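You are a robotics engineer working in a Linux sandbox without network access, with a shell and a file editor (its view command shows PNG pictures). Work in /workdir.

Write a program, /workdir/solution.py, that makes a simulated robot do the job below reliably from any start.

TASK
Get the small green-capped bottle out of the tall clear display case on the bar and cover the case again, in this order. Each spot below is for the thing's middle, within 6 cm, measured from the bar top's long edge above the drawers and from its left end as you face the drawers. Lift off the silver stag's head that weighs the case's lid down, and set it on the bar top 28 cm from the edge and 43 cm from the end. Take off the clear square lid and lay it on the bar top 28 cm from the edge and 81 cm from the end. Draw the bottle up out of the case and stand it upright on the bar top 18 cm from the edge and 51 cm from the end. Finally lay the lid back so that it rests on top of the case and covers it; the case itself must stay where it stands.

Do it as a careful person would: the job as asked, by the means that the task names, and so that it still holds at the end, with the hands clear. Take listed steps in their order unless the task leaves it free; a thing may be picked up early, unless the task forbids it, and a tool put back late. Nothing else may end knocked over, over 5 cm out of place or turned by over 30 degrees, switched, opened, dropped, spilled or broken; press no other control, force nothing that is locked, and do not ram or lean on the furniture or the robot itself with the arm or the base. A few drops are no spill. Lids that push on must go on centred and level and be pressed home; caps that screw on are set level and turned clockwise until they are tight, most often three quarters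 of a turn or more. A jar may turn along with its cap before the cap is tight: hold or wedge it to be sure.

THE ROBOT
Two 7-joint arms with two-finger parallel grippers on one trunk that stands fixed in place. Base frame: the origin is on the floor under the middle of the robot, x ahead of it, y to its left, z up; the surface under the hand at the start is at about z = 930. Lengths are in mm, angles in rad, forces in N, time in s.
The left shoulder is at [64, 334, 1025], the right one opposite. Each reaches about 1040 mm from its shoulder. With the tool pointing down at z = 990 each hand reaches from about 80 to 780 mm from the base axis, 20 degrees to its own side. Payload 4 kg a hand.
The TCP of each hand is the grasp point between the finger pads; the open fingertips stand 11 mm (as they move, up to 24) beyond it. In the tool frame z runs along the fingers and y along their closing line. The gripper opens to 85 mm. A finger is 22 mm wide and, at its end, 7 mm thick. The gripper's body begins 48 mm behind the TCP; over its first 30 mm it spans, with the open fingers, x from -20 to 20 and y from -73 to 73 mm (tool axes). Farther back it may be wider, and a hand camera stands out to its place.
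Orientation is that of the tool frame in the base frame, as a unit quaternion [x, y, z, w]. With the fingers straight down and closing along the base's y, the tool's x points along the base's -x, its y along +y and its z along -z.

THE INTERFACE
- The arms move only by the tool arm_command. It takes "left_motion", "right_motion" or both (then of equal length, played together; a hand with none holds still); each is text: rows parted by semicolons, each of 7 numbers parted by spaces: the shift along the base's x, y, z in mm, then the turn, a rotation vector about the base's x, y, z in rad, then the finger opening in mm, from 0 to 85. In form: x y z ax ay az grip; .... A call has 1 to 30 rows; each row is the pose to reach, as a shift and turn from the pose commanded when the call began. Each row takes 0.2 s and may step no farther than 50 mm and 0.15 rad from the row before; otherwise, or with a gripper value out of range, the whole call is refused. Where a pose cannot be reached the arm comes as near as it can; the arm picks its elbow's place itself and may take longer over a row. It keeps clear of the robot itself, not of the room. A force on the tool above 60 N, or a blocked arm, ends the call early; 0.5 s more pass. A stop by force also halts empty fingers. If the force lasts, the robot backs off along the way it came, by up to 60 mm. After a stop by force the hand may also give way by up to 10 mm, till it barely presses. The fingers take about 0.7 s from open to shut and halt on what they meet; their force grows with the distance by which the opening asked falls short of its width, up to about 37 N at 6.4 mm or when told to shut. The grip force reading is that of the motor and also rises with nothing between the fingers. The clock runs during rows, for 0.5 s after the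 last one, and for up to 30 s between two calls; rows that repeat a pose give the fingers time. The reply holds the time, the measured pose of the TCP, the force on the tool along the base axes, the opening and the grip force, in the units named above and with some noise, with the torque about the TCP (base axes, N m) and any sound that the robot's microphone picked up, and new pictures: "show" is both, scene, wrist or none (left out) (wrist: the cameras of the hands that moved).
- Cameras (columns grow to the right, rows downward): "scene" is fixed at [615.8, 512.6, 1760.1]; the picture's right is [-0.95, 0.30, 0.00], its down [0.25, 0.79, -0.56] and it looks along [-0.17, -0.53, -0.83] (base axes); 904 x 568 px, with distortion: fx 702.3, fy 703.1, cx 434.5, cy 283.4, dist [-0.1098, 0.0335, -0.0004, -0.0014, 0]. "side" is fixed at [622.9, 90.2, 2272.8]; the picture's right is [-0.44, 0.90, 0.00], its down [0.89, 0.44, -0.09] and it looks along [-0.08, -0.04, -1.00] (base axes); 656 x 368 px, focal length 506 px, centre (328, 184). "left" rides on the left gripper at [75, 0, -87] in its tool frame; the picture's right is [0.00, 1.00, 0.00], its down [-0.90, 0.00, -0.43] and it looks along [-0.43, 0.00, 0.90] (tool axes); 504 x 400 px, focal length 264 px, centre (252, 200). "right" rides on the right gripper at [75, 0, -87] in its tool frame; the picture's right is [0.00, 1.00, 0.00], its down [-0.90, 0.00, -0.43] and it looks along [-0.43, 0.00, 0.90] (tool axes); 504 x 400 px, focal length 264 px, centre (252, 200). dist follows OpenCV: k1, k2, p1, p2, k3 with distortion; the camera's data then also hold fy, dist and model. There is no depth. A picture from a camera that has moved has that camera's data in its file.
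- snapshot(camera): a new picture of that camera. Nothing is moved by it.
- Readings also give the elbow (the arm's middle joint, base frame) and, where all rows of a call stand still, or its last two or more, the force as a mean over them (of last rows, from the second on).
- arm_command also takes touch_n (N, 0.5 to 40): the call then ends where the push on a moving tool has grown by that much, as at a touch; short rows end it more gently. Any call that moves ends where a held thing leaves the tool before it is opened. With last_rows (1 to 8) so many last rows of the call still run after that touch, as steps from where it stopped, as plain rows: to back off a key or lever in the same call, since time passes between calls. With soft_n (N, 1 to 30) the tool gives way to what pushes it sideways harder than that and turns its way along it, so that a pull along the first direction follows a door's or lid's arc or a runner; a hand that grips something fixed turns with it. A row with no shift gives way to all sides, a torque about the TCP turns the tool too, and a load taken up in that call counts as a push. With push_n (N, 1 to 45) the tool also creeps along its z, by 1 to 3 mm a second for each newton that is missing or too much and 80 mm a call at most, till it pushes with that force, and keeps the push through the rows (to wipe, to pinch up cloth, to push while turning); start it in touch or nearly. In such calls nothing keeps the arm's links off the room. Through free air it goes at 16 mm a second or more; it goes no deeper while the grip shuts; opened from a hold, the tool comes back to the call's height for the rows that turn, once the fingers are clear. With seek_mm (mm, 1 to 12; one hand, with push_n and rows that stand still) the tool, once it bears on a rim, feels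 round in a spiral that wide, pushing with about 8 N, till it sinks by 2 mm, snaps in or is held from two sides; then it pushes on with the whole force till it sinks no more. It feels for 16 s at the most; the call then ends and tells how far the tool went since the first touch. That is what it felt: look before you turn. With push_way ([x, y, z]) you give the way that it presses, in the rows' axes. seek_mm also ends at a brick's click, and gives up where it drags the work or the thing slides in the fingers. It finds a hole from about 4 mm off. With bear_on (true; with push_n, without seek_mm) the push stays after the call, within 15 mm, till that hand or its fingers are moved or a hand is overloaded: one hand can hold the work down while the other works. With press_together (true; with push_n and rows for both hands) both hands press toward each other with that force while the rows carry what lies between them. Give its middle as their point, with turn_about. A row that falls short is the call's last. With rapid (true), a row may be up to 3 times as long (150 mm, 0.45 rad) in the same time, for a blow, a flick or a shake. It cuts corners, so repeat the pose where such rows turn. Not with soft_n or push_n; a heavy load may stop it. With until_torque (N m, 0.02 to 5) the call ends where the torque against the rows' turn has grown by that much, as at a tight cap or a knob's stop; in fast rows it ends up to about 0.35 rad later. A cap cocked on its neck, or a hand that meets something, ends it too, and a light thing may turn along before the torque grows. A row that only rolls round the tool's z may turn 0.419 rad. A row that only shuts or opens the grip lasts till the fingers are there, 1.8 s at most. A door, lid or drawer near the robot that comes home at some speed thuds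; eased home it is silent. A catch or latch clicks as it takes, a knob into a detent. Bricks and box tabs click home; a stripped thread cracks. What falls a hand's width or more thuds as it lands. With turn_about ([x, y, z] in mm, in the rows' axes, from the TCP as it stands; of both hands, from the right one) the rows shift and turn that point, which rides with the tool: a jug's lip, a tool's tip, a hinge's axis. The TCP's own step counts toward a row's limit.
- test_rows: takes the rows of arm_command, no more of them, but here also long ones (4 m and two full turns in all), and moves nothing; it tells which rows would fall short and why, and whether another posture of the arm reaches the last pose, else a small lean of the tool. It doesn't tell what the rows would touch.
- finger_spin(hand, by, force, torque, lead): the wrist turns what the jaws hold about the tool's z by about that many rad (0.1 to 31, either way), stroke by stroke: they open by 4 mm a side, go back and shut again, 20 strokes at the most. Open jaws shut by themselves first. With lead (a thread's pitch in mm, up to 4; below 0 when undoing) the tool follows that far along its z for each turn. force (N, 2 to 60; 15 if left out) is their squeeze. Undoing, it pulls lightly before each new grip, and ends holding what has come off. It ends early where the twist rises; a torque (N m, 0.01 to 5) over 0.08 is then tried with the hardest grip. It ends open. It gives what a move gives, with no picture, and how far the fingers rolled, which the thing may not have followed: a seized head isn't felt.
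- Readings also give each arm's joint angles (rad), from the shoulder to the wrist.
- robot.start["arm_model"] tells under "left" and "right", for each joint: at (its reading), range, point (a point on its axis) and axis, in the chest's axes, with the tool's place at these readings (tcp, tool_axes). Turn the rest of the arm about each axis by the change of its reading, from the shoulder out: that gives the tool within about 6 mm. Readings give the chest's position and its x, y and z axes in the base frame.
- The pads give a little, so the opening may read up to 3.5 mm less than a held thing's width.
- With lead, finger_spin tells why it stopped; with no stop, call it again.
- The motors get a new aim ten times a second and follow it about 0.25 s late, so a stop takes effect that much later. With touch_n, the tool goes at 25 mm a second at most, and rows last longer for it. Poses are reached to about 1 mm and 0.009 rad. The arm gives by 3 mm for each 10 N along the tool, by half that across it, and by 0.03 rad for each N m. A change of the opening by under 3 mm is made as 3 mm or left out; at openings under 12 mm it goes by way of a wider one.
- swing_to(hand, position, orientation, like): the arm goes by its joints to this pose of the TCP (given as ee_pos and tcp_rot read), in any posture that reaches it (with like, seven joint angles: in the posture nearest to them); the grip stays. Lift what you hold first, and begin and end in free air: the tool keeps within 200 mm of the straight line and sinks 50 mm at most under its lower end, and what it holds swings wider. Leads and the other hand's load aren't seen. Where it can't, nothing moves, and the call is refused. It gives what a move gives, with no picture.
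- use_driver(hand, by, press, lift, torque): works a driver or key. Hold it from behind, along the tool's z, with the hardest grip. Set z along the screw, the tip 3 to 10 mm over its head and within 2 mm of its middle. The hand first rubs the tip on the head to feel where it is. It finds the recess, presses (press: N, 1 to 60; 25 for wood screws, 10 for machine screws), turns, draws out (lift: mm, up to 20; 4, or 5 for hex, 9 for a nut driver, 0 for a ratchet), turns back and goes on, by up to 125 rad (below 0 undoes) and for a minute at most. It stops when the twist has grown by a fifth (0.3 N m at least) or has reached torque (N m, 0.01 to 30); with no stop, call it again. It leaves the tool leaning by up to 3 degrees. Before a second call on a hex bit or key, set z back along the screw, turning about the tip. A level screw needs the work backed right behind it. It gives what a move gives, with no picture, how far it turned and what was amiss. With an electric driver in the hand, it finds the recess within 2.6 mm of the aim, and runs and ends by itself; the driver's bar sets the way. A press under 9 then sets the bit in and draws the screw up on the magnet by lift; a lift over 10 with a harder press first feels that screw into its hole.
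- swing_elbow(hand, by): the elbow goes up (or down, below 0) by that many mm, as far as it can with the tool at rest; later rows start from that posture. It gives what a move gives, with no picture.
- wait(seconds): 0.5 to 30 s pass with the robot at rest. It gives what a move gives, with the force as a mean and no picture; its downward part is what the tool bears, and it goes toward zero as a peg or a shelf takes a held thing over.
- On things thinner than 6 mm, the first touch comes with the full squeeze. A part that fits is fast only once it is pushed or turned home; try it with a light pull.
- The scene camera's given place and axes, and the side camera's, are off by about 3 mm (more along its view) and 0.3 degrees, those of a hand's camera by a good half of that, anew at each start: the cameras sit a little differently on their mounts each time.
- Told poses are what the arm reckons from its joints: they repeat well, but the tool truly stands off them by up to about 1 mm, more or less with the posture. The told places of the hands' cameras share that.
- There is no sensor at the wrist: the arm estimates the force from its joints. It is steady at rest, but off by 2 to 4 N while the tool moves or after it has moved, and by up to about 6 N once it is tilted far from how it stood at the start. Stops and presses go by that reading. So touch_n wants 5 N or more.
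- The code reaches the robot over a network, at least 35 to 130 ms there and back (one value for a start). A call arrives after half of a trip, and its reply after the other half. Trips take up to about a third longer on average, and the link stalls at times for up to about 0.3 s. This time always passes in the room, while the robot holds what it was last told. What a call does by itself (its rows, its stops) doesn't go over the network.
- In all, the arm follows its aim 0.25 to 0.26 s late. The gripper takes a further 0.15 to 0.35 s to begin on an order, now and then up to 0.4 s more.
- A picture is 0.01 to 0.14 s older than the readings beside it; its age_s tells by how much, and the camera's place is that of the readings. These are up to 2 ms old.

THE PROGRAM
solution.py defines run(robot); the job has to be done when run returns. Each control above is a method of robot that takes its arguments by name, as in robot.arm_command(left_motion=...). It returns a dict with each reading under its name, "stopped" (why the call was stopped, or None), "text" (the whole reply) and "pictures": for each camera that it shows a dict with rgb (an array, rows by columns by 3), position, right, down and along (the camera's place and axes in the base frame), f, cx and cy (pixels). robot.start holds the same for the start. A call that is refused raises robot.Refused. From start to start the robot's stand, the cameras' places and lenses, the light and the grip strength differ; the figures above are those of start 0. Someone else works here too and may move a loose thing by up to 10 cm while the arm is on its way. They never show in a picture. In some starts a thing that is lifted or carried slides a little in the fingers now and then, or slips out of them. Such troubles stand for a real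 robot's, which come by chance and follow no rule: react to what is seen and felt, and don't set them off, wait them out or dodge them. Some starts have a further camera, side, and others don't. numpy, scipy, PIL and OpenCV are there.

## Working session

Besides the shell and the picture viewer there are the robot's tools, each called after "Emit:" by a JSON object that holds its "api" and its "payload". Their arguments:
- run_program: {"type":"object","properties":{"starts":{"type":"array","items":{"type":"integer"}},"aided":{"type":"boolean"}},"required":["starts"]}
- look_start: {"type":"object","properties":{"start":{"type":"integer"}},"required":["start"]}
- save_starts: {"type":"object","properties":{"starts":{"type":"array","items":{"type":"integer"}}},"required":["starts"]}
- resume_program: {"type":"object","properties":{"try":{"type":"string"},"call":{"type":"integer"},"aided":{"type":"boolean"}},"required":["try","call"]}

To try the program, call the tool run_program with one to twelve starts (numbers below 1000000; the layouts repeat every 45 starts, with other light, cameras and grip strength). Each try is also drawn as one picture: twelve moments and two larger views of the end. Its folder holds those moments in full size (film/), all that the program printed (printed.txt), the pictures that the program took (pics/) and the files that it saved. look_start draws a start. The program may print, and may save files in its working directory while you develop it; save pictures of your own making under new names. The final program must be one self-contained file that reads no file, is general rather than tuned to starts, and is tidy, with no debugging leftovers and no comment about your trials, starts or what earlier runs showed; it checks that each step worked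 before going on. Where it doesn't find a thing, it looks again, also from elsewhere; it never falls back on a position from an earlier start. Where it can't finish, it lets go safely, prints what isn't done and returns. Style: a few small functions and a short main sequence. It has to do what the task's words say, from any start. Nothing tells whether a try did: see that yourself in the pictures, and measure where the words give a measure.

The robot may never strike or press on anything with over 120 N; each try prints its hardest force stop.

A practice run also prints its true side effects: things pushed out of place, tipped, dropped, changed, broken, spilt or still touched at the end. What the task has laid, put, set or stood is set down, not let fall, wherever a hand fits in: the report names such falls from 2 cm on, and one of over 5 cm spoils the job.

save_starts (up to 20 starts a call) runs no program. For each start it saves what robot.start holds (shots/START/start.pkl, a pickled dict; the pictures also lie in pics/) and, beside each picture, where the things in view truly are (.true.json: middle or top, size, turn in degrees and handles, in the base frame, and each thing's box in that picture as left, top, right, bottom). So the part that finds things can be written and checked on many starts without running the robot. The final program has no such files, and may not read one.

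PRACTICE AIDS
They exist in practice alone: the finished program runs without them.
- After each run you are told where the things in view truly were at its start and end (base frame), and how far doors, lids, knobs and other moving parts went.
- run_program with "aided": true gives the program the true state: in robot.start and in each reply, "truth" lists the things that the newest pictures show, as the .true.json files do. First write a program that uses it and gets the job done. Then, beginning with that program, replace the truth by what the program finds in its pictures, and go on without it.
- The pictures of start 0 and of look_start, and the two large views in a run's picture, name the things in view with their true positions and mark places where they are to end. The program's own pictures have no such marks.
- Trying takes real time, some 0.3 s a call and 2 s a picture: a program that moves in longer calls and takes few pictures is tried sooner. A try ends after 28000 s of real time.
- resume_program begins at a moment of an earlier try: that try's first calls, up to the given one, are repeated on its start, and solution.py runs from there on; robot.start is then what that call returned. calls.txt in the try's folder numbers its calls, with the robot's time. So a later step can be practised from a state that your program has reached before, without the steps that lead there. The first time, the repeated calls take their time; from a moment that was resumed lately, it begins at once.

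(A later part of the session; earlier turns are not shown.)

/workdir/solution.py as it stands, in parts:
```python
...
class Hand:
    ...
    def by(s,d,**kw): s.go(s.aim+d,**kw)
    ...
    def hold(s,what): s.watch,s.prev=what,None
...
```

View /workdir/v/a.png

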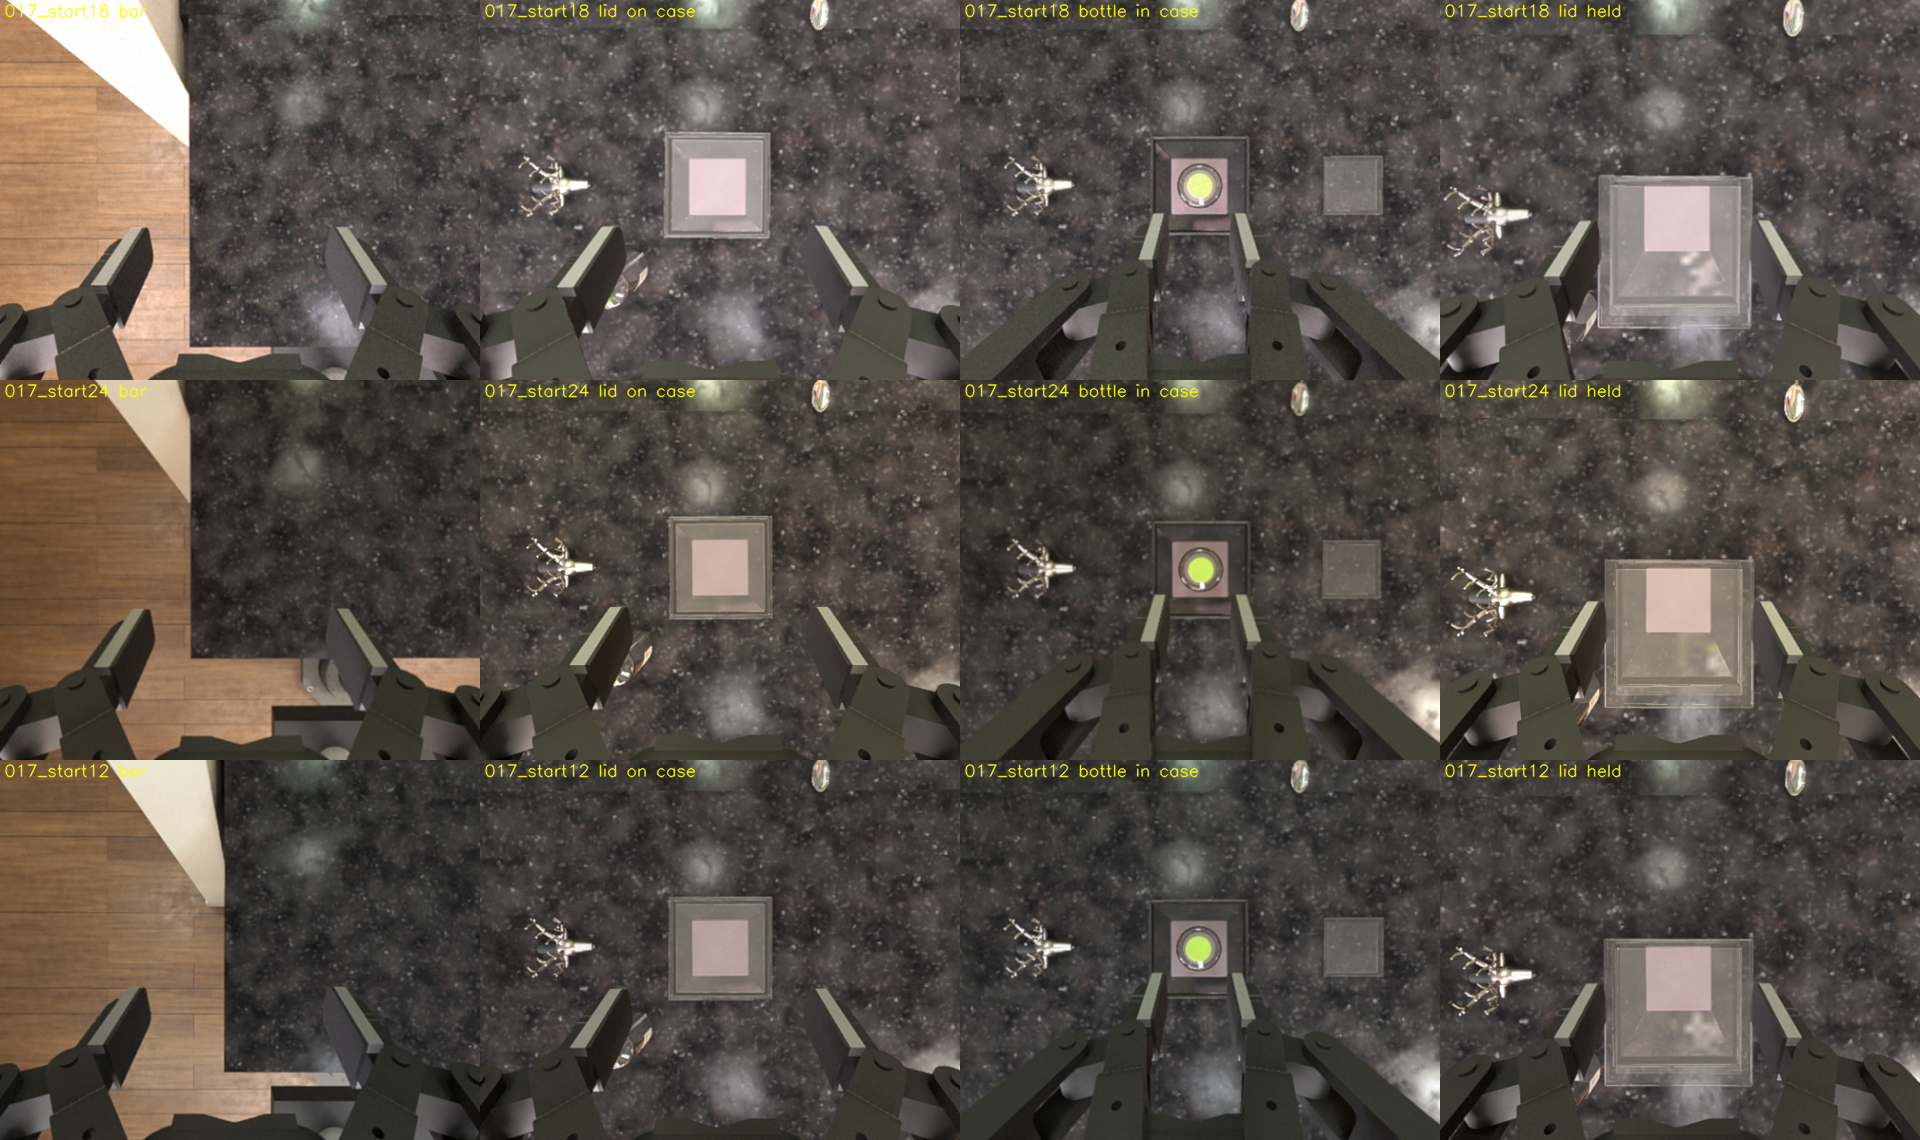

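```bash
cd /workdir && cat > dev/core.py <<'EOF'
"""Get the green-capped bottle out of the display case and cover the case again.

Things are found by matching their outlines in the hand cameras' pictures. Each step is the same
loop: find the thing, choose a grip that is clear and in reach, carry it, set it down by touch and
look at the result. Lengths are in mm and angles in degrees; poses are 4 x 4 matrices.
"""
from dataclasses import dataclass
from itertools import product

import cv2
import numpy as np
from scipy.spatial import cKDTree
from scipy.spatial.transform import Rotation

TOP = 930.0                                                              # height of the bar top
PLINTH, RIM, LID_SEAT, LID_TOP = 28.0, 140.0, 137.0, 143.0               # heights in the case
STAG_SPOT, LID_SPOT, BOTTLE_SPOT = (280, 430), (280, 810), (180, 510)    # from the edge, from the end
HOVER, ABOVE = 50.0, 15.0                      # distance before a grip, height before a set-down
NEAR, FAR = 200.0, 340.0                       # distances from which to look
STATIONS = list(product((600, 420, 720), (0, 250, -250, 480, -480)))     # where to search the bar
UP = np.array([0.0, 0.0, 1.0])
FLIP = np.diag([1.0, -1.0, -1.0, 1.0])


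class Mishap(Exception):
    """A part of a step went wrong; the step can be tried again."""


class Unfinished(Exception):
    """The job cannot go on."""


# ---------------------------------------------------------------- geometry

def pose(position=(0, 0, 0), yaw=0.0, pitch=0.0, roll=0.0):
    matrix = np.eye(4)
    matrix[:3, :3] = Rotation.from_euler('xyz', [roll, pitch, yaw], degrees=True).as_matrix()
    matrix[:3, 3] = position
    return matrix


def tool(position, heading, lean, bank=0.0):
    """Fingers that point down and lean forward along the heading, with the camera in front."""
    return pose(position, heading, -lean, bank) @ FLIP


def raised(matrix, by):
    return pose(by * UP) @ matrix


def backed(matrix, by):
    return matrix @ pose(-by * UP)


def yaw_of(matrix):
    return np.degrees(np.arctan2(matrix[1, 0], matrix[0, 0]))


def wrap(angle, period=360.0):
    return (angle + period / 2) % period - period / 2


def apart(a, b):
    return np.linalg.norm((a - b)[:2, 3])


def placed(matrix, balls):
    """Balls (rows of x, y, z, radius) moved by a pose."""
    return np.c_[balls[:, :3] @ matrix[:3, :3].T + matrix[:3, 3], balls[:, 3]]


def bottom(matrix, balls):
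    return (balls[:, :3] @ matrix[2, :3] + matrix[2, 3] - balls[:, 3]).min()


def gap(poses, body, obstacles):
    """The least distance between a body at any of these poses and the obstacles."""
    balls = np.vstack([placed(matrix, body) for matrix in poses])
    distances, nearest = cKDTree(obstacles[:, :3]).query(balls[:, :3], k=3)
    return (distances - obstacles[nearest, 3] - balls[:, 3:]).min()


def fingertip(opening):
    """How far the fingertips stand beyond the TCP."""
    return np.sqrt(57.15 ** 2 - (opening / 2 - 4.9) ** 2) - 31.5


def gripper(opening):
    """The hand and wrist as balls in the tool frame."""
    tip, half = fingertip(opening), opening / 2
    side = [(x, half + 3.5, tip - z, 3.5) for x in (-8.5, 0, 8.5) for z in (2.5, 10, 17, 24, 31)]
    side += [(0, half + 8, tip - 40, 9), (0, half + 15, tip - 55, 17), (0, 0.4 * half + 38, -68, 22),
             (0, 15, -72, 26), (55, 25, -150, 30)]
    middle = [(75, 0, -97, 25), (0, 0, -112, 44)] + [(0, 0, -z, 52) for z in range(150, 320, 40)]
    return np.vstack([side, np.multiply(side, (1, -1, 1, 1)), middle])


# ---------------------------------------------------------------- the things

def polygon(half, z, sides=4, each=12):
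    """A level outline, as rows of: point, outward normal, 1 if brighter inside or 0 if either way."""
    turn = np.repeat(np.arange(sides) * 2 * np.pi / sides, each)
    along = np.tile(np.linspace(-0.9, 0.9, each), sides) * half * (each > 1)
    c, s, one = np.cos(turn), np.sin(turn), np.ones(len(turn))
    return np.c_[half * c - along * s, half * s + along * c, z * one, c, s, 0 * one, one]


def walls(half, heights, radius):
    return np.vstack([np.c_[polygon(half, z, each=16)[:, :3], np.full(64, radius)] for z in heights])


def beads(rods, spacing=3.5):
    """Along rods (end, end, radius, radius, brighter): rows of x, y, z, radius, direction, brighter."""
    rows = []
    for a, b, ra, rb, brighter in rods:
        way, length = np.subtract(b, a), np.linalg.norm(np.subtract(b, a))
        for t in np.arange(spacing / 2, length, spacing) / length:
            rows.append(np.r_[a + t * way, ra + t * (rb - ra), way / length, brighter])
    return np.array(rows)


def silhouette(rods, rest):
    """The outline of rods that lie in this pose, seen from above."""
    rows = beads(rods)
    across = np.cross(rows[:, 4:7] @ rest[:3, :3].T, UP)
    length = np.linalg.norm(across, axis=1, keepdims=True)
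    centres, across = placed(rest, rows[:, :4])[:, :3], across / np.maximum(length, 0.01)
    sides = [np.c_[centres + rows[:, 3:4] * n, n, rows[:, 7]][length[:, 0] > 0.4] for n in (across, -across)]
    return np.vstack(sides)


def brightness(rgb):
    return 4 * np.log(np.float32(rgb).mean(2) + 10)


def greenness(rgb):
    red, green, blue = np.moveaxis(np.log(np.float32(rgb) + 10), -1, 0)
    return 8 * (green - np.maximum(red, blue)) + 3 * (green - blue)


def darkness(rgb):
    """High on the dark bar top, low on the wooden floor and the wall around it."""
    red, _, blue = np.moveaxis(np.log(np.float32(rgb) + 10), -1, 0)
    return 2 * blue - 4 * red


class Look:
    """One way that a thing can lie, and how it then shows in a picture."""

    def __init__(self, outline, period, enough, tint=brightness, rest=None):
        self.outline, self.tint = outline, tint
        self.period = period                           # it looks the same after this turn
        self.enough = enough                           # the least score that counts as seen
        self.rest = pose() if rest is None else rest   # the thing's pose when it lies like this


class Grip:
    """The fingertips' pose in the thing's frame, the opening to come with and the width held."""

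    def __init__(self, fingers, opening, width):
        self.tcp, self.opening, self.width = backed(fingers, fingertip(width)), opening, width


class Thing:
    def __init__(self, name, balls, looks, grips, home, hands, view=25.0):
        self.name, self.balls, self.hands = name, balls, hands
        self.looks, self.grips = looks, grips          # the upright look and the best grip come first
        self.home = home                               # the height at which it rests on or in the case
        self.view = view                               # the lean from which it is best seen
        self.look, self.spot = looks[0], None          # how and where it was last seen

    @property
    def at(self):
        return self.spot @ self.look.rest


def make_stag():
    """The stopper points along +y and the snout along -y; it stands on its ears."""
    half = [((10, 3.5, 6), (25, 9, 2.5), 3.0, 2.4, 1)]
    for beam, tine in (([(6, 2.5, 21), (12, 7, 28.5), (19.3, 12.4, 35.3), (28.5, 17, 43), (32, 15, 53)], (12, 15, 45)),
                       ([(6, 0, 21), (12.5, -3, 29.5), (18.8, -8.2, 35.5), (28.5, -12.8, 43), (32, -10.5, 53)], (12, -11, 45))):
        half += [(a, b, 1.8, 1.7, 1) for a, b in [*zip(beam, beam[1:]), (beam[2], tine)]]
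    rods = half + [(np.multiply(a, (-1, 1, 1)), np.multiply(b, (-1, 1, 1)), *more) for a, b, *more in half]
    rods += [((0, 9.5, 8.7), (0, 33, 8), 7.8, 7.0, 0), ((0, -10, 9.5), (0, -30, 9), 6.7, 4.3, 1),
             ((0, -7, 9.3), (0, 6, 9.3), 9.0, 9.0, 1), ((-4, 0, 12), (4, 0, 12), 9.0, 9.0, 1)]
    looks = [Look(silhouette(rods, pose()), 360, 0.35)]
    grips = [Grip(tool((0, 13.5, 9.7), -90, 62), 28, 16)]
    return Thing("stag's head", beads(rods)[:, :4], looks, grips, LID_TOP, ('left', 'right'), 55.0)


def make_lid():
    balls = np.vstack([walls(half, [3.0], 3.0) for half in (34, 22, 10)])
    looks = [Look(polygon(37, 6), 90, 0.6)]
    grips = [Grip(pose(yaw=side) @ tool((6, 0, 11 * np.sin(np.radians(lean)) - 5), 0, lean), 85, 74)
             for lean in (25, 37) for side in (0, 90, -90, 180)]
    return Thing('lid', balls, looks, grips, LID_SEAT, ('right', 'left'))


def make_bottle():
    balls = np.array([(0, 0, z, 20.0) for z in range(20, 70, 8)] + [(0, 0, 80, 8), (0, 0, 87, 10)]
                     + [(*p[:2], 4, 4) for p in polygon(16, 0, 12, 1)])
    looks = [Look(polygon(10.3, 96.5, 24, 1), 0, 0.7, greenness)]
    grips = [Grip(pose(yaw=side) @ tool((6, 0, 86.5), 0, lean), 32, 21)
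             for lean in (25, 33) for side in (0, -45, 45, -90, 90)]
    return Thing('bottle', balls, looks, grips, PLINTH, ('left', 'right'))


CASE_BALLS = walls(34.5, np.arange(RIM - 1.5, 0, -5), 1.5)
COVERED_CASE = Look(np.vstack([polygon(37, LID_TOP), polygon(32.7, PLINTH)]), 90, 0.45)
CASE_FLOOR = Look(polygon(32.7, PLINTH), 90, 0.55)
BAR_CORNER = Look(np.array([row for t in range(10, 200, 6) for row in
                            ((t, 0, 0, 0, 1, 0, 1), (0, -t, 0, -1, 0, 0, 1))], float), 30, 0.55, darkness)


# ---------------------------------------------------------------- pictures

def project(pic, points):
    """The columns and rows at which points show."""
    axes = np.float32([pic['right'], pic['down'], pic['along']])
    x, y, z = np.moveaxis((points - np.float32(pic['position'])) @ axes.T, -1, 0)
    x, y = x / np.maximum(z, 1), y / np.maximum(z, 1)
    return np.float32(pic['cx'] + pic['f'] * x), np.float32(pic['cy'] + pic['f'] * y)


def contrast(pic, image, outline, places, width):
    """How clearly the image steps across the outline at each place (x, y, z, yaw), up to 1."""
    c, s = np.cos(np.radians(places[:, 3:])), np.sin(np.radians(places[:, 3:]))
    values = []
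    for side in (-width, width):
        x, y, z = np.float32(outline[:, :3] + side * outline[:, 3:6]).T
        points = np.dstack([c * x - s * y, s * x + c * y, z + 0 * c]) + places[:, None, :3]
        values.append(cv2.remap(image, *project(pic, points), cv2.INTER_LINEAR, borderValue=np.nan))
    step = np.nan_to_num(np.tanh(values[0] - values[1]))
    return np.where(outline[:, 6] > 0, step, 1.5 * step * step - 0.25).mean(1)


def grid(*axes):
    return np.float32(np.stack(np.meshgrid(*axes), -1).reshape(-1, len(axes)))


def match(pic, look, guess, reach, swing=180.0, shun=None):
    """The best score and pose of a look within reach and swing of a guess, away from the pose to shun."""
    image, outline = look.tint(pic['rgb']), look.outline
    scale = pic['f'] / np.linalg.norm(pic['position'] - guess[:3, 3] - outline[:, 2].mean() * UP)
    step = max(3.0, 3.0 / scale)
    per_mm = np.degrees(1 / np.hypot(outline[:, 0], outline[:, 1]).max()) * (look.period > 0)
    swing = min(swing, look.period / 2)
    shifts = np.linspace(-reach, reach, 1 + 2 * int(reach / step + 0.5))
    yaws = np.linspace(-swing, swing, 1 + 2 * int(np.ceil(swing / max(1.5 * step * per_mm, 0.1))))
    places = grid(shifts, shifts, [0], yaws) + np.float32([*guess[:3, 3], yaw_of(guess)])
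    if shun is not None:
        places = places[np.hypot(*(places[:, :2] - shun[:2, 3]).T) > 45]
    if not len(places):
        return 0.0, guess
    around = np.unique(grid([-1, 0, 1], [-1, 0, 1], [0], [-per_mm, 0, per_mm]), axis=0)
    for keep in (40, 15, 6, 3, 1, 1, 1, 1):
        width = max(0.8 * step, 1.3 / scale)
        soft = cv2.GaussianBlur(image, (0, 0), 0.45 * width * scale)
        parts = np.array_split(places, len(places) // 1000 + 1)
        scores = np.concatenate([contrast(pic, soft, outline, part, width) for part in parts])
        best = places[np.argsort(-scores)[:keep]]
        step *= 0.6
        places = np.unique((best[:, None] + np.float32(step) * around).reshape(-1, 4), axis=0)
    return float(scores.max()), pose(best[0, :3], wrap(best[0, 3], look.period or 360))


def sight(pic, look, guess, reach, swing=180.0):
    """The pose at which a look shows in the picture, or None."""
    score, at = match(pic, look, guess, reach, swing) if pic else (0.0, None)
    return at if score >= look.enough else None


# ---------------------------------------------------------------- the hands

class Hand:
    def __init__(self, robot, name):
        self.robot, self.name, self.reply = robot, name, robot.start
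        self.side = 1 if name == 'left' else -1
        self.rest = tool((400, 340 * self.side, 1190), 0, 25)
        self.opening, self.holding = 85.0, None

    @property
    def at(self):
        matrix = pose(self.reply[self.name + '_ee_pos'])
        matrix[:3, :3] = Rotation.from_quat(self.reply[self.name + '_tcp_rot']).as_matrix()
        return matrix

    @property
    def width(self):
        return float(self.reply[self.name + '_grip_width'])

    def picture(self):
        return self.robot.snapshot(camera=self.name)['pictures'][self.name]

    def numbers(self, matrix):
        """Position, heading, lean and bank, with the heading on the side to which this wrist can roll."""
        bank, pitch, heading = Rotation.from_matrix((matrix @ FLIP)[:3, :3]).as_euler('xyz', degrees=True)
        return np.r_[matrix[:3, 3], wrap(heading + 35 * self.side) - 35 * self.side, -pitch, bank]

    def divide(self, way, mm, degrees=6.0):
        """The poses after the first along a way, in steps of at most this size."""
        poses, ends = [], [self.numbers(matrix) for matrix in way]
        for a, b in zip(ends, ends[1:]):
            heading, lean, bank = np.abs(b - a)[3:]
            count = int(max(np.linalg.norm((b - a)[:3]) / mm, np.hypot(heading + bank, lean) / degrees)) + 1
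            poses += [tool(n[:3], *n[3:]) for n in np.linspace(a, b, count + 1)[1:]]
        return poses

    def rows(self, poses):
        at = self.at
        turns = Rotation.from_matrix([p[:3, :3] @ at[:3, :3].T for p in poses]).as_rotvec()
        rows = [np.r_[(p - at)[:3, 3], turn, self.opening] for p, turn in zip(poses, turns)]
        return {self.name + '_motion': '; '.join(' '.join('%.4f' % v for v in row) for row in rows)}

    def reaches(self, way):
        try:
            return 'fall short' not in self.robot.test_rows(**self.rows(self.divide([self.at, *way], 300, 40)))['text']
        except self.robot.Refused:
            return False

    def play(self, poses, **options):
        """Runs the poses; True if a touch ended them."""
        for first in range(0, len(poses), 16):
            part = poses[first:first + 16]
            self.reply = self.robot.arm_command(**self.rows(part), **options)
            stopped = self.reply['stopped'] or ''
            if self.holding and (self.width < self.holding - 5 or 'left the tool' in stopped):
                self.holding = None
                raise Mishap('it slipped out of the fingers')
            if options and 'changed by' in stopped:
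                return True
            if stopped or np.linalg.norm((self.at - part[-1])[:3, 3]) > 6:
                raise Mishap(stopped or 'the arm fell short')
        return False

    def go(self, *way):
        self.play(self.divide([self.at, *way], 25 if self.holding else 40))

    def feel(self, goal, step=1.0, force=6.0):
        """Goes slowly toward the goal; True if it touched something."""
        return self.play(self.divide([self.at, goal], step), touch_n=force)

    def fingers(self, opening):
        self.opening = float(np.clip(opening, 0, 85))
        self.play([self.at] * 3)

    def route(self, start, goal, body, obstacles, lift=0.0):
        """The lowest clear way up, across and down to the goal, or None."""
        if gap([goal], body, obstacles) < 2 or bottom(goal, body) < TOP + 8:
            return None
        if not lift and gap(self.divide([start, goal], 10), body, obstacles) > 15:
            return [goal]
        for height in np.arange(max(start[2, 3] + lift, goal[2, 3]), TOP + 340, 6):
            up, over = raised(start, height - start[2, 3]), raised(goal, height - goal[2, 3])
            across = self.divide([up, over], 10)
            if gap(across, body, obstacles) > 15 and min(bottom(p, body) for p in across) > TOP + 8:
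                return [up, over, goal] if gap(self.divide([over, goal], 6), body, obstacles) > 2 else None
        return None


# ---------------------------------------------------------------- the job

class Job:
    def __init__(self, robot):
        self.hands = {name: Hand(robot, name) for name in ('left', 'right')}
        self.stag, self.lid, self.bottle = make_stag(), make_lid(), make_bottle()
        self.corner = self.case = None

    def obstacles(self, without=None):
        things = [t for t in (self.stag, self.lid, self.bottle) if t.spot is not None and t is not without]
        return np.vstack([placed(pose() if self.case is None else self.case, CASE_BALLS)]
                         + [placed(thing.at, thing.balls) for thing in things])

    def travel(self, hand, *goals):
        """Takes the empty hand to the first of the goals that it can get to."""
        for goal in goals:
            way = hand.route(hand.at, goal, gripper(hand.opening), self.obstacles())
            if way and hand.reaches(way):
                hand.go(*way)
                return True
        return False

    def park(self, hand):
        if apart(hand.at, hand.rest) > 20 and not self.travel(hand, hand.rest, raised(hand.rest, -40)):
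            hand.go(backed(hand.at, HOVER))
            self.travel(hand, hand.rest)

    def take_hand(self, name):
        """This hand, with the other one out of its way."""
        self.park(self.hands['right' if name == 'left' else 'left'])
        return self.hands[name]

    # -- finding

    def view(self, hand, point, distance, lean=25.0):
        """A picture of the point from about this distance, or None if the hand cannot get there."""
        heading = -90 * hand.side * (lean > 40)
        goals = [tool(point, heading + turn, lean + more) @ pose((0.43 * far - 75, 0, 87 - 0.9 * far))
                 for far, turn, more in product((distance, distance + 70), (0, 45, -45), (0, 15))]
        return hand.picture() if self.travel(hand, *goals) else None

    def search(self, look, height, stations):
        """The pose of a fixture: picked out from afar, then measured from near by."""
        hand = self.take_hand('left')
        for station in stations:
            at = sight(self.view(hand, (*station, TOP), FAR), look, pose((*station, TOP)), 170)
            if at is not None:
                at = sight(self.view(hand, at[:3, 3] + height * UP, NEAR), look, at, 30)
            if at is not None:
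                return at
        return None

    def survey(self):
        self.park(self.hands['left'])
        self.corner = self.search(BAR_CORNER, 60, [(350, 550), (350, 750), (350, 350), (500, 550), (200, 550)])
        self.case = self.search(COVERED_CASE, LID_TOP, STATIONS)
        if self.corner is None or self.case is None:
            raise Unfinished("the bar's corner or the case was not found")
        for thing in (self.stag, self.lid, self.bottle):
            thing.spot = raised(self.case, thing.home)

    def notice(self, thing, pic, point, reach):
        """Updates where the thing is if the picture shows it on or in the case, or on the bar near the point."""
        if pic is None:
            return False
        fits = [(*match(pic, look, pose((*point[:2], TOP)), reach, shun=self.case), look) for look in thing.looks]
        if np.linalg.norm(point[:2] - self.case[:2, 3]) < reach + 30:
            fits += [(*match(pic, look, raised(self.case, thing.home), 30), look) for look in thing.looks]
        score, spot, look = max(fits, key=lambda fit: fit[0] - fit[2].enough)
        if score >= look.enough:
            thing.spot, thing.look = spot, look
        return score >= look.enough

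    def inspect(self, hand, thing):
        point = thing.spot[:3, 3] + thing.look.outline[:, 2].mean() * UP
        return self.notice(thing, self.view(hand, point, NEAR, thing.view), point, 40)

    def find(self, thing):
        """Looks for the thing where it was last, then around there, then all over the bar."""
        for name in thing.hands:
            hand, last = self.take_hand(name), thing.spot[:2, 3]
            if self.inspect(hand, thing):
                return
            for station in [last] + sorted(STATIONS, key=lambda station: np.linalg.norm(station - last)):
                point = np.r_[station, TOP]
                if self.notice(thing, self.view(hand, point, FAR), point, 170) and self.inspect(hand, thing):
                    return
        raise Unfinished(f'the {thing.name} was not found')

    # -- moving

    def floor(self, thing):
        """The height of the surface that the fingers meet beside the thing."""
        return thing.spot[2, 3] if thing is self.stag else TOP

    def gripping(self, thing, grip):
        """The TCP's pose for a grip, raised clear of the surface; None if that would spoil the grip."""
        tcp = thing.at @ grip.tcp
        short = self.floor(thing) - bottom(tcp, gripper(grip.width))
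        return raised(tcp, max(short, 0)) if short < 8 else None

    def carry(self, hand, thing, start, goal):
        """The way from a grip to just above where the thing is set down, or None."""
        held = np.linalg.inv(start) @ thing.at
        body = np.vstack([gripper(hand.opening), placed(held, thing.balls)])
        end = goal @ np.linalg.inv(held)
        short = TOP - bottom(end, body)
        if short > 14:
            return None
        return hand.route(start, raised(end, max(short, 0) + ABOVE), body, self.obstacles(thing), ABOVE)

    def plan(self, thing, goals):
        """A hand, a grip and one of the goals such that the whole move is clear and in reach."""
        for name in thing.hands:
            hand = self.take_hand(name)
            for grip, goal in product(thing.grips, goals):
                tcp, fingers = self.gripping(thing, grip), gripper(grip.opening)
                if tcp is None or gap([tcp, backed(tcp, HOVER / 2)], fingers, self.obstacles(thing)) < 0:
                    continue
                if hand.opening != grip.opening:
                    hand.fingers(grip.opening)
                come = hand.route(hand.at, backed(tcp, HOVER), fingers, self.obstacles())
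                way = come and self.carry(hand, thing, tcp, goal)
                if way and hand.reaches([*come, tcp, *way, raised(way[-1], -ABOVE)]):
                    return hand, grip, goal
        raise Mishap('no way to move it was found')

    def pick(self, hand, thing, grip):
        """Takes a last look from just short of the grip, then goes in and takes hold."""
        expected = thing.spot
        if not self.travel(hand, backed(self.gripping(thing, grip), HOVER)):
            raise Mishap('it is out of reach')
        if not self.notice(thing, hand.picture(), expected[:3, 3], 15) or apart(thing.spot, expected) > 12:
            raise Mishap('it is not where it was')
        tcp = self.gripping(thing, grip)
        low = bottom(tcp, gripper(grip.width)) < self.floor(thing) + 3
        hand.go(backed(raised(tcp, 4 * low), HOVER))
        if hand.feel(raised(tcp, 4 * low), 5, 8):
            raise Mishap('the fingers met something')
        if low and hand.feel(raised(tcp, -10)):
            hand.go(raised(hand.at, 1 + (fingertip(grip.opening) - fingertip(grip.width)) * tcp[2, 2]))
        hand.fingers(grip.width + 3)
        hand.fingers(grip.width - 14)
        if abs(hand.width - grip.width) > 4:
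            raise Mishap('the fingers did not get hold of it')
        hand.holding = hand.width

    def align(self, hand):
        """Centres the held lid over the case, by both as they show in one picture."""
        for _ in range(5):
            pic, guess = hand.picture(), raised(self.case, LID_SEAT + ABOVE)
            score, lid = max((match(pic, self.lid.look, raised(guess, dz), 15, 15) for dz in range(-8, 9, 2)),
                             key=lambda fit: fit[0])
            case = sight(pic, CASE_FLOOR, self.case, 12, 12)
            if case is not None:
                self.case = case
            if score < self.lid.look.enough:
                return
            turn = wrap(yaw_of(self.case) - yaw_of(lid), 90)
            if apart(lid, self.case) < 0.5 and abs(turn) < 0.6:
                return
            hand.go(pose(self.case[:3, 3], turn) @ pose((*-lid[:2, 3], -TOP)) @ hand.at)

    def place(self, hand, thing, grip, goal):
        way = self.carry(hand, thing, hand.at, goal)
        if way is None:
            raise Mishap('the way is not clear')
        held = np.linalg.inv(hand.at) @ thing.at
        try:
            hand.go(*way)
            if goal[2, 3] > TOP + 50:
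                self.align(hand)
            if not hand.feel(raised(hand.at, -ABOVE - 12)):
                raise Mishap('it met nothing to rest on')
        finally:
            thing.spot = pose((*(hand.at @ held)[:2, 3], TOP))
        thing.spot, thing.look = goal, thing.looks[0]
        self.release(hand, grip.opening)

    def release(self, hand, opening):
        hand.holding = None
        hand.fingers(opening)
        hand.go(backed(hand.at, HOVER))

    def let_go(self, hand):
        """Sets down whatever the hand holds, right where it is, and backs off."""
        try:
            if hand.holding:
                hand.feel(raised(hand.at, TOP - hand.at[2, 3]), 4)
                self.release(hand, hand.width + 12)
            else:
                self.release(hand, max(hand.opening, hand.width + 12))
        except Mishap as mishap:
            print(f'while letting go: {mishap}')

    def bring(self, thing, goals, done):
        """Moves the thing to one of the goals until a look shows that it is done."""
        for attempt in range(9):
            self.find(thing)
            if done():
                return
            hand = None
            try:
                hand, grip, goal = self.plan(thing, goals())
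                self.pick(hand, thing, grip)
                self.place(hand, thing, grip, goal)
            except Mishap as mishap:
                print(f'{thing.name}: {mishap}')
                if hand:
                    self.let_go(hand)
        raise Unfinished(f'the {thing.name} could not be put in its place')

    def set_on_bar(self, thing, spot):
        target = self.corner @ pose((spot[0], -spot[1], 0))
        self.bring(thing,
                   lambda: [pose(target[:3, 3], yaw_of(thing.spot) + turn) for turn in (0, 45, -45, 90, -90, 180)],
                   lambda: thing.look is thing.looks[0] and apart(thing.spot, target) < 20)

    def covered(self):
        hand = self.hands[self.lid.hands[0]]
        if apart(self.lid.spot, self.case) > 10:
            return False
        pic = hand.picture()
        case = sight(pic, CASE_FLOOR, self.case, 15, 15)
        if case is not None:
            self.case = case
        return apart(self.lid.spot, self.case) < 2 and abs(wrap(yaw_of(self.lid.spot) - yaw_of(self.case), 90)) < 2.5

    def cover_case(self):
        self.bring(self.lid, lambda: [self.case @ pose(LID_SEAT * UP, turn) for turn in (0, 90, -90, 180)],
                   self.covered)


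def run(robot):
    job = Job(robot)
    try:
        job.survey()
        job.set_on_bar(job.stag, STAG_SPOT)
        job.set_on_bar(job.lid, LID_SPOT)
        job.set_on_bar(job.bottle, BOTTLE_SPOT)
        job.cover_case()
        job.set_on_bar(job.stag, STAG_SPOT)
        job.set_on_bar(job.bottle, BOTTLE_SPOT)
        for hand in job.hands.values():
            job.park(hand)
    except (Unfinished, Mishap) as problem:
        print(f'Not done: {problem}')
EOF
cat > dev/trace.py <<'EOF'

# ======== dev tracing (not part of the final program)
import pickle as _pickle, time as _time, traceback as _tb
np.set_printoptions(precision=1, suppress=True, linewidth=200)
_NAMES={"stag's head":'stag head pourer','lid':'display case lid','bottle':'green-capped bottle','case':'clear display case'}
_S=dict(truth={},t=0,stack=[],data=[],log=[],calls=0)
def _log(*a): _S['log'].append('%6.1f '%_S['t']+' '.join(str(x) for x in a))
def _tr(n):
    t=_S['truth'].get(_NAMES[n]); return '%s y%.0f t%.0f'%(np.array(t['centre']),t['yaw'],t['tilt']) if t else '-'
class _Robot:
    def __init__(s,r): s.r=r; s.start=r.start; s.Refused=r.Refused
    def __getattr__(s,name):
        def call(**kw):
            _S['calls']+=1
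            try: rep=getattr(s.r,name)(**kw)
            except s.r.Refused as e: _log('REFUSED',name,e); raise
            if 'time' in rep: _S['t']=rep['time']
            for t in rep.get('truth',[]):
                if 'centre' in t: _S['truth'][t['name']]=t
            if name=='snapshot':
                _S['data'].append(dict(label='/'.join(_S['stack']),pic=rep['pictures'][kw['camera']],truth=dict(_S['truth']),t=_S['t'],hand=kw['camera']))
                _log('   pic',len(_S['data'])-1)
            if name=='test_rows' and 'fall short' in rep['text']: _log('   test:',rep['text'][:170].replace('\n',' '))
            if name=='arm_command':
                h='left' if 'left_motion' in kw else 'right'
                _log('   %s'%h[0],np.array(rep[h+'_ee_pos']),'f',np.array(rep[h+'_ft_force']),'w %.1f gf %.1f'%(rep[h+'_grip_width'],rep[h+'_grip_force']),(rep['stopped'] or '')[:60],*[l[:120] for l in rep['text'].split('\n') if 'heard' in l or 'reach' in l], '| '+_tr(_S['held']) if _S.get('held') else '')
                if _HOOK: _HOOK(s.r,h,rep)
            return rep
        return call
_HOOK=None
def _wrap(name):
    f=getattr(Job,name)
    def g(self,*a,**k):
        th=[x for x in a if isinstance(x,Thing)]; tag=name+(' '+th[0].name if th else '')
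        if name!='notice': _S['stack'].append(tag); _log(tag)
        if name=='pick': _S['held']=th[0].name
        if name=='find': _S['held']=None
        try: r=f(self,*a,**k)
        except Exception as e: _log('!!',tag,repr(e)); raise
        finally:
            if name!='notice': _S['stack'].pop()
        if name=='notice': _log('  notice',th[0].name,r,th[0].spot[:3,3],'y%.1f'%yaw_of(th[0].spot),'look',th[0].looks.index(th[0].look),'| true',_tr(th[0].name))
        if name in('survey','align','covered'): _log('  ',name,r,'case',self.case[:2,3],'y%.1f'%yaw_of(self.case),'| true',_tr('case'),'lid',_tr('lid'),'corner',self.corner[:2,3])
        return r
    setattr(Job,name,g)
for _n in ('survey','find','notice','plan','pick','place','align','let_go','covered'): _wrap(_n)
_match=match
def match(pic,look,guess,reach,*a,**k):
    t=_time.process_time(); s,p=_match(pic,look,guess,reach,*a,**k)
    _log('     match n%d r%d z%d -> %.2f %s y%.1f (%.1fs)'%(len(look.outline),reach,guess[2,3],s,p[:2,3],yaw_of(p),_time.process_time()-t)); return s,p
_run=run
def run(robot):
    try: _run(_Robot(robot))
    except Exception: print(_tb.format_exc()[-900:])
    print('t=%.0f calls %d pics %d'%(_S['t'],_S['calls'],len(_S['data'])))
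    open('log.txt','w').write('\n'.join(_S['log'])+'\n'); _pickle.dump(_S['data'],open('data.pkl','wb'))
EOF
cat dev/core.py dev/trace.py > solution.py; python3 -c "import solution"
```

```text
(no output)
```

Emit:
{"api": "run_program", "payload": {"starts": [0], "aided": true}}

```text
start 0: the program ran to its end; ended at 1 s after 3 calls; force stops 0; side effects: none; picture: runs/018_start0/film.png
truly, at the start (base frame, mm): stag head pourer middle [652.0, 49.0, 1099.0], turned 0.0 degrees; bar top top [748.0, 50.0, 930.0], turned -90.0 degrees; display case lid middle [650.0, 50.0, 1070.0], turned 0.0 degrees; clear display case middle [650.0, 50.0, 1000.0], turned 0.0 degrees
truly, at the end (base frame, mm): stag head pourer middle [652.0, 49.0, 1099.0], turned 0.0 degrees; bar top top [748.0, 50.0, 930.0], turned -90.0 degrees; display case lid middle [650.0, 50.0, 1070.0], turned 0.0 degrees; clear display case middle [650.0, 50.0, 1000.0], turned 0.0 degrees
Not done: the arm fell short
t=1 calls 3 pics 0
```

```bash
cd /workdir && cat runs/018_start0/log.txt; cat runs/018_start0/calls.txt | cut -c1-1500
```

```text
   0.0 survey
   0.0    test: left hand would fall short: row 5 (row 5: joint 6, 7 at its end (1 is at the shoulder); short by 15.0 mm and 2.391 rad; another posture of the arm reaches the last pose)
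   0.0    test: left hand would fall short: row 5 (row 5: joint 6, 7 at its end (1 is at the shoulder); short by 15.0 mm and 2.199 rad; another posture of the arm reaches the last pose)
   1.3    l [ 317.4  203.1 1282.4] f [-1.7 -0.5 -0.7] w 85.2 gf 0.0  left hand out of reach, approached as far as the arm can: row 2 (row 2: joint 6 at its end (1 is at the shoulder); short 
   1.3 !! survey Mishap('the arm fell short')
1 0.1 s test_rows
2 0.3 s test_rows
3 1.3 s arm_command
```

```bash
cd /workdir && python3 - <<'EOF'
s=open('dev/core.py').read()
old=s[s.index("        at = self.at\n        turns"):s.index("        return {self.name + '_motion'")]
new='''        at, turn, rows = self.at, np.zeros(3), []
        for matrix in poses:
            last, turn = turn, Rotation.from_matrix(matrix[:3, :3] @ at[:3, :3].T).as_rotvec()
            if np.linalg.norm(turn - last) > np.pi:    # past a half turn: keep turning the same way
                turn *= 1 - 2 * np.pi / np.linalg.norm(turn)
            rows.append(np.r_[(matrix - at)[:3, 3], turn, self.opening])
'''
s=s.replace(old,new); open('dev/core.py','w').write(s)
EOF
cat dev/core.py dev/trace.py > solution.py; python3 -c "import solution"
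```

```text
(no output)
```

Emit:
{"api": "run_program", "payload": {"starts": [0], "aided": true}}

```text
start 0: the program ran to its end; ended at 218 s after 178 calls; force stops 0; side effects: none; picture: runs/019_start0/film.png
truly, at the start (base frame, mm): stag head pourer middle [652.0, 49.0, 1099.0], turned 0.0 degrees; bar top top [748.0, 50.0, 930.0], turned -90.0 degrees; display case lid middle [650.0, 50.0, 1070.0], turned 0.0 degrees; clear display case middle [650.0, 50.0, 1000.0], turned 0.0 degrees
truly, at the end (base frame, mm): stag head pourer middle [650.0, 232.0, 956.0], turned -3.0 degrees; bar top top [748.0, 50.0, 930.0], turned -90.0 degrees; display case lid middle [651.0, 52.0, 1070.0], turned 0.0 degrees; green-capped bottle middle [550.0, 153.0, 976.0], turned -90.0 degrees; clear display case middle [650.0, 52.0, 1000.0], turned 0.0 degrees; green bottle cap middle [550.0, 153.0, 1023.0], turned -90.0 degrees
truly, parts that move: top left bar cupboard drawer slides from 0 (shut) to 455 (open) mm: 0 at the start, 0 to 0 on the way, 0 at the end; second left bar cupboard drawer slides from 0 (shut) to 455 (open) mm: 0 at the start, 0 to 0 on the way, 0 at the end; gift box lid turns from 0 (shut) to 170 (open) degrees: -0 at the start, -0 to -0 on the way, -0 at the end
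lid: it is not where it was
lid: stopped in row 3 (right hand): the held thing left the tool; the commanded pose is now the measured one
t=218 calls 178 pics 35
```

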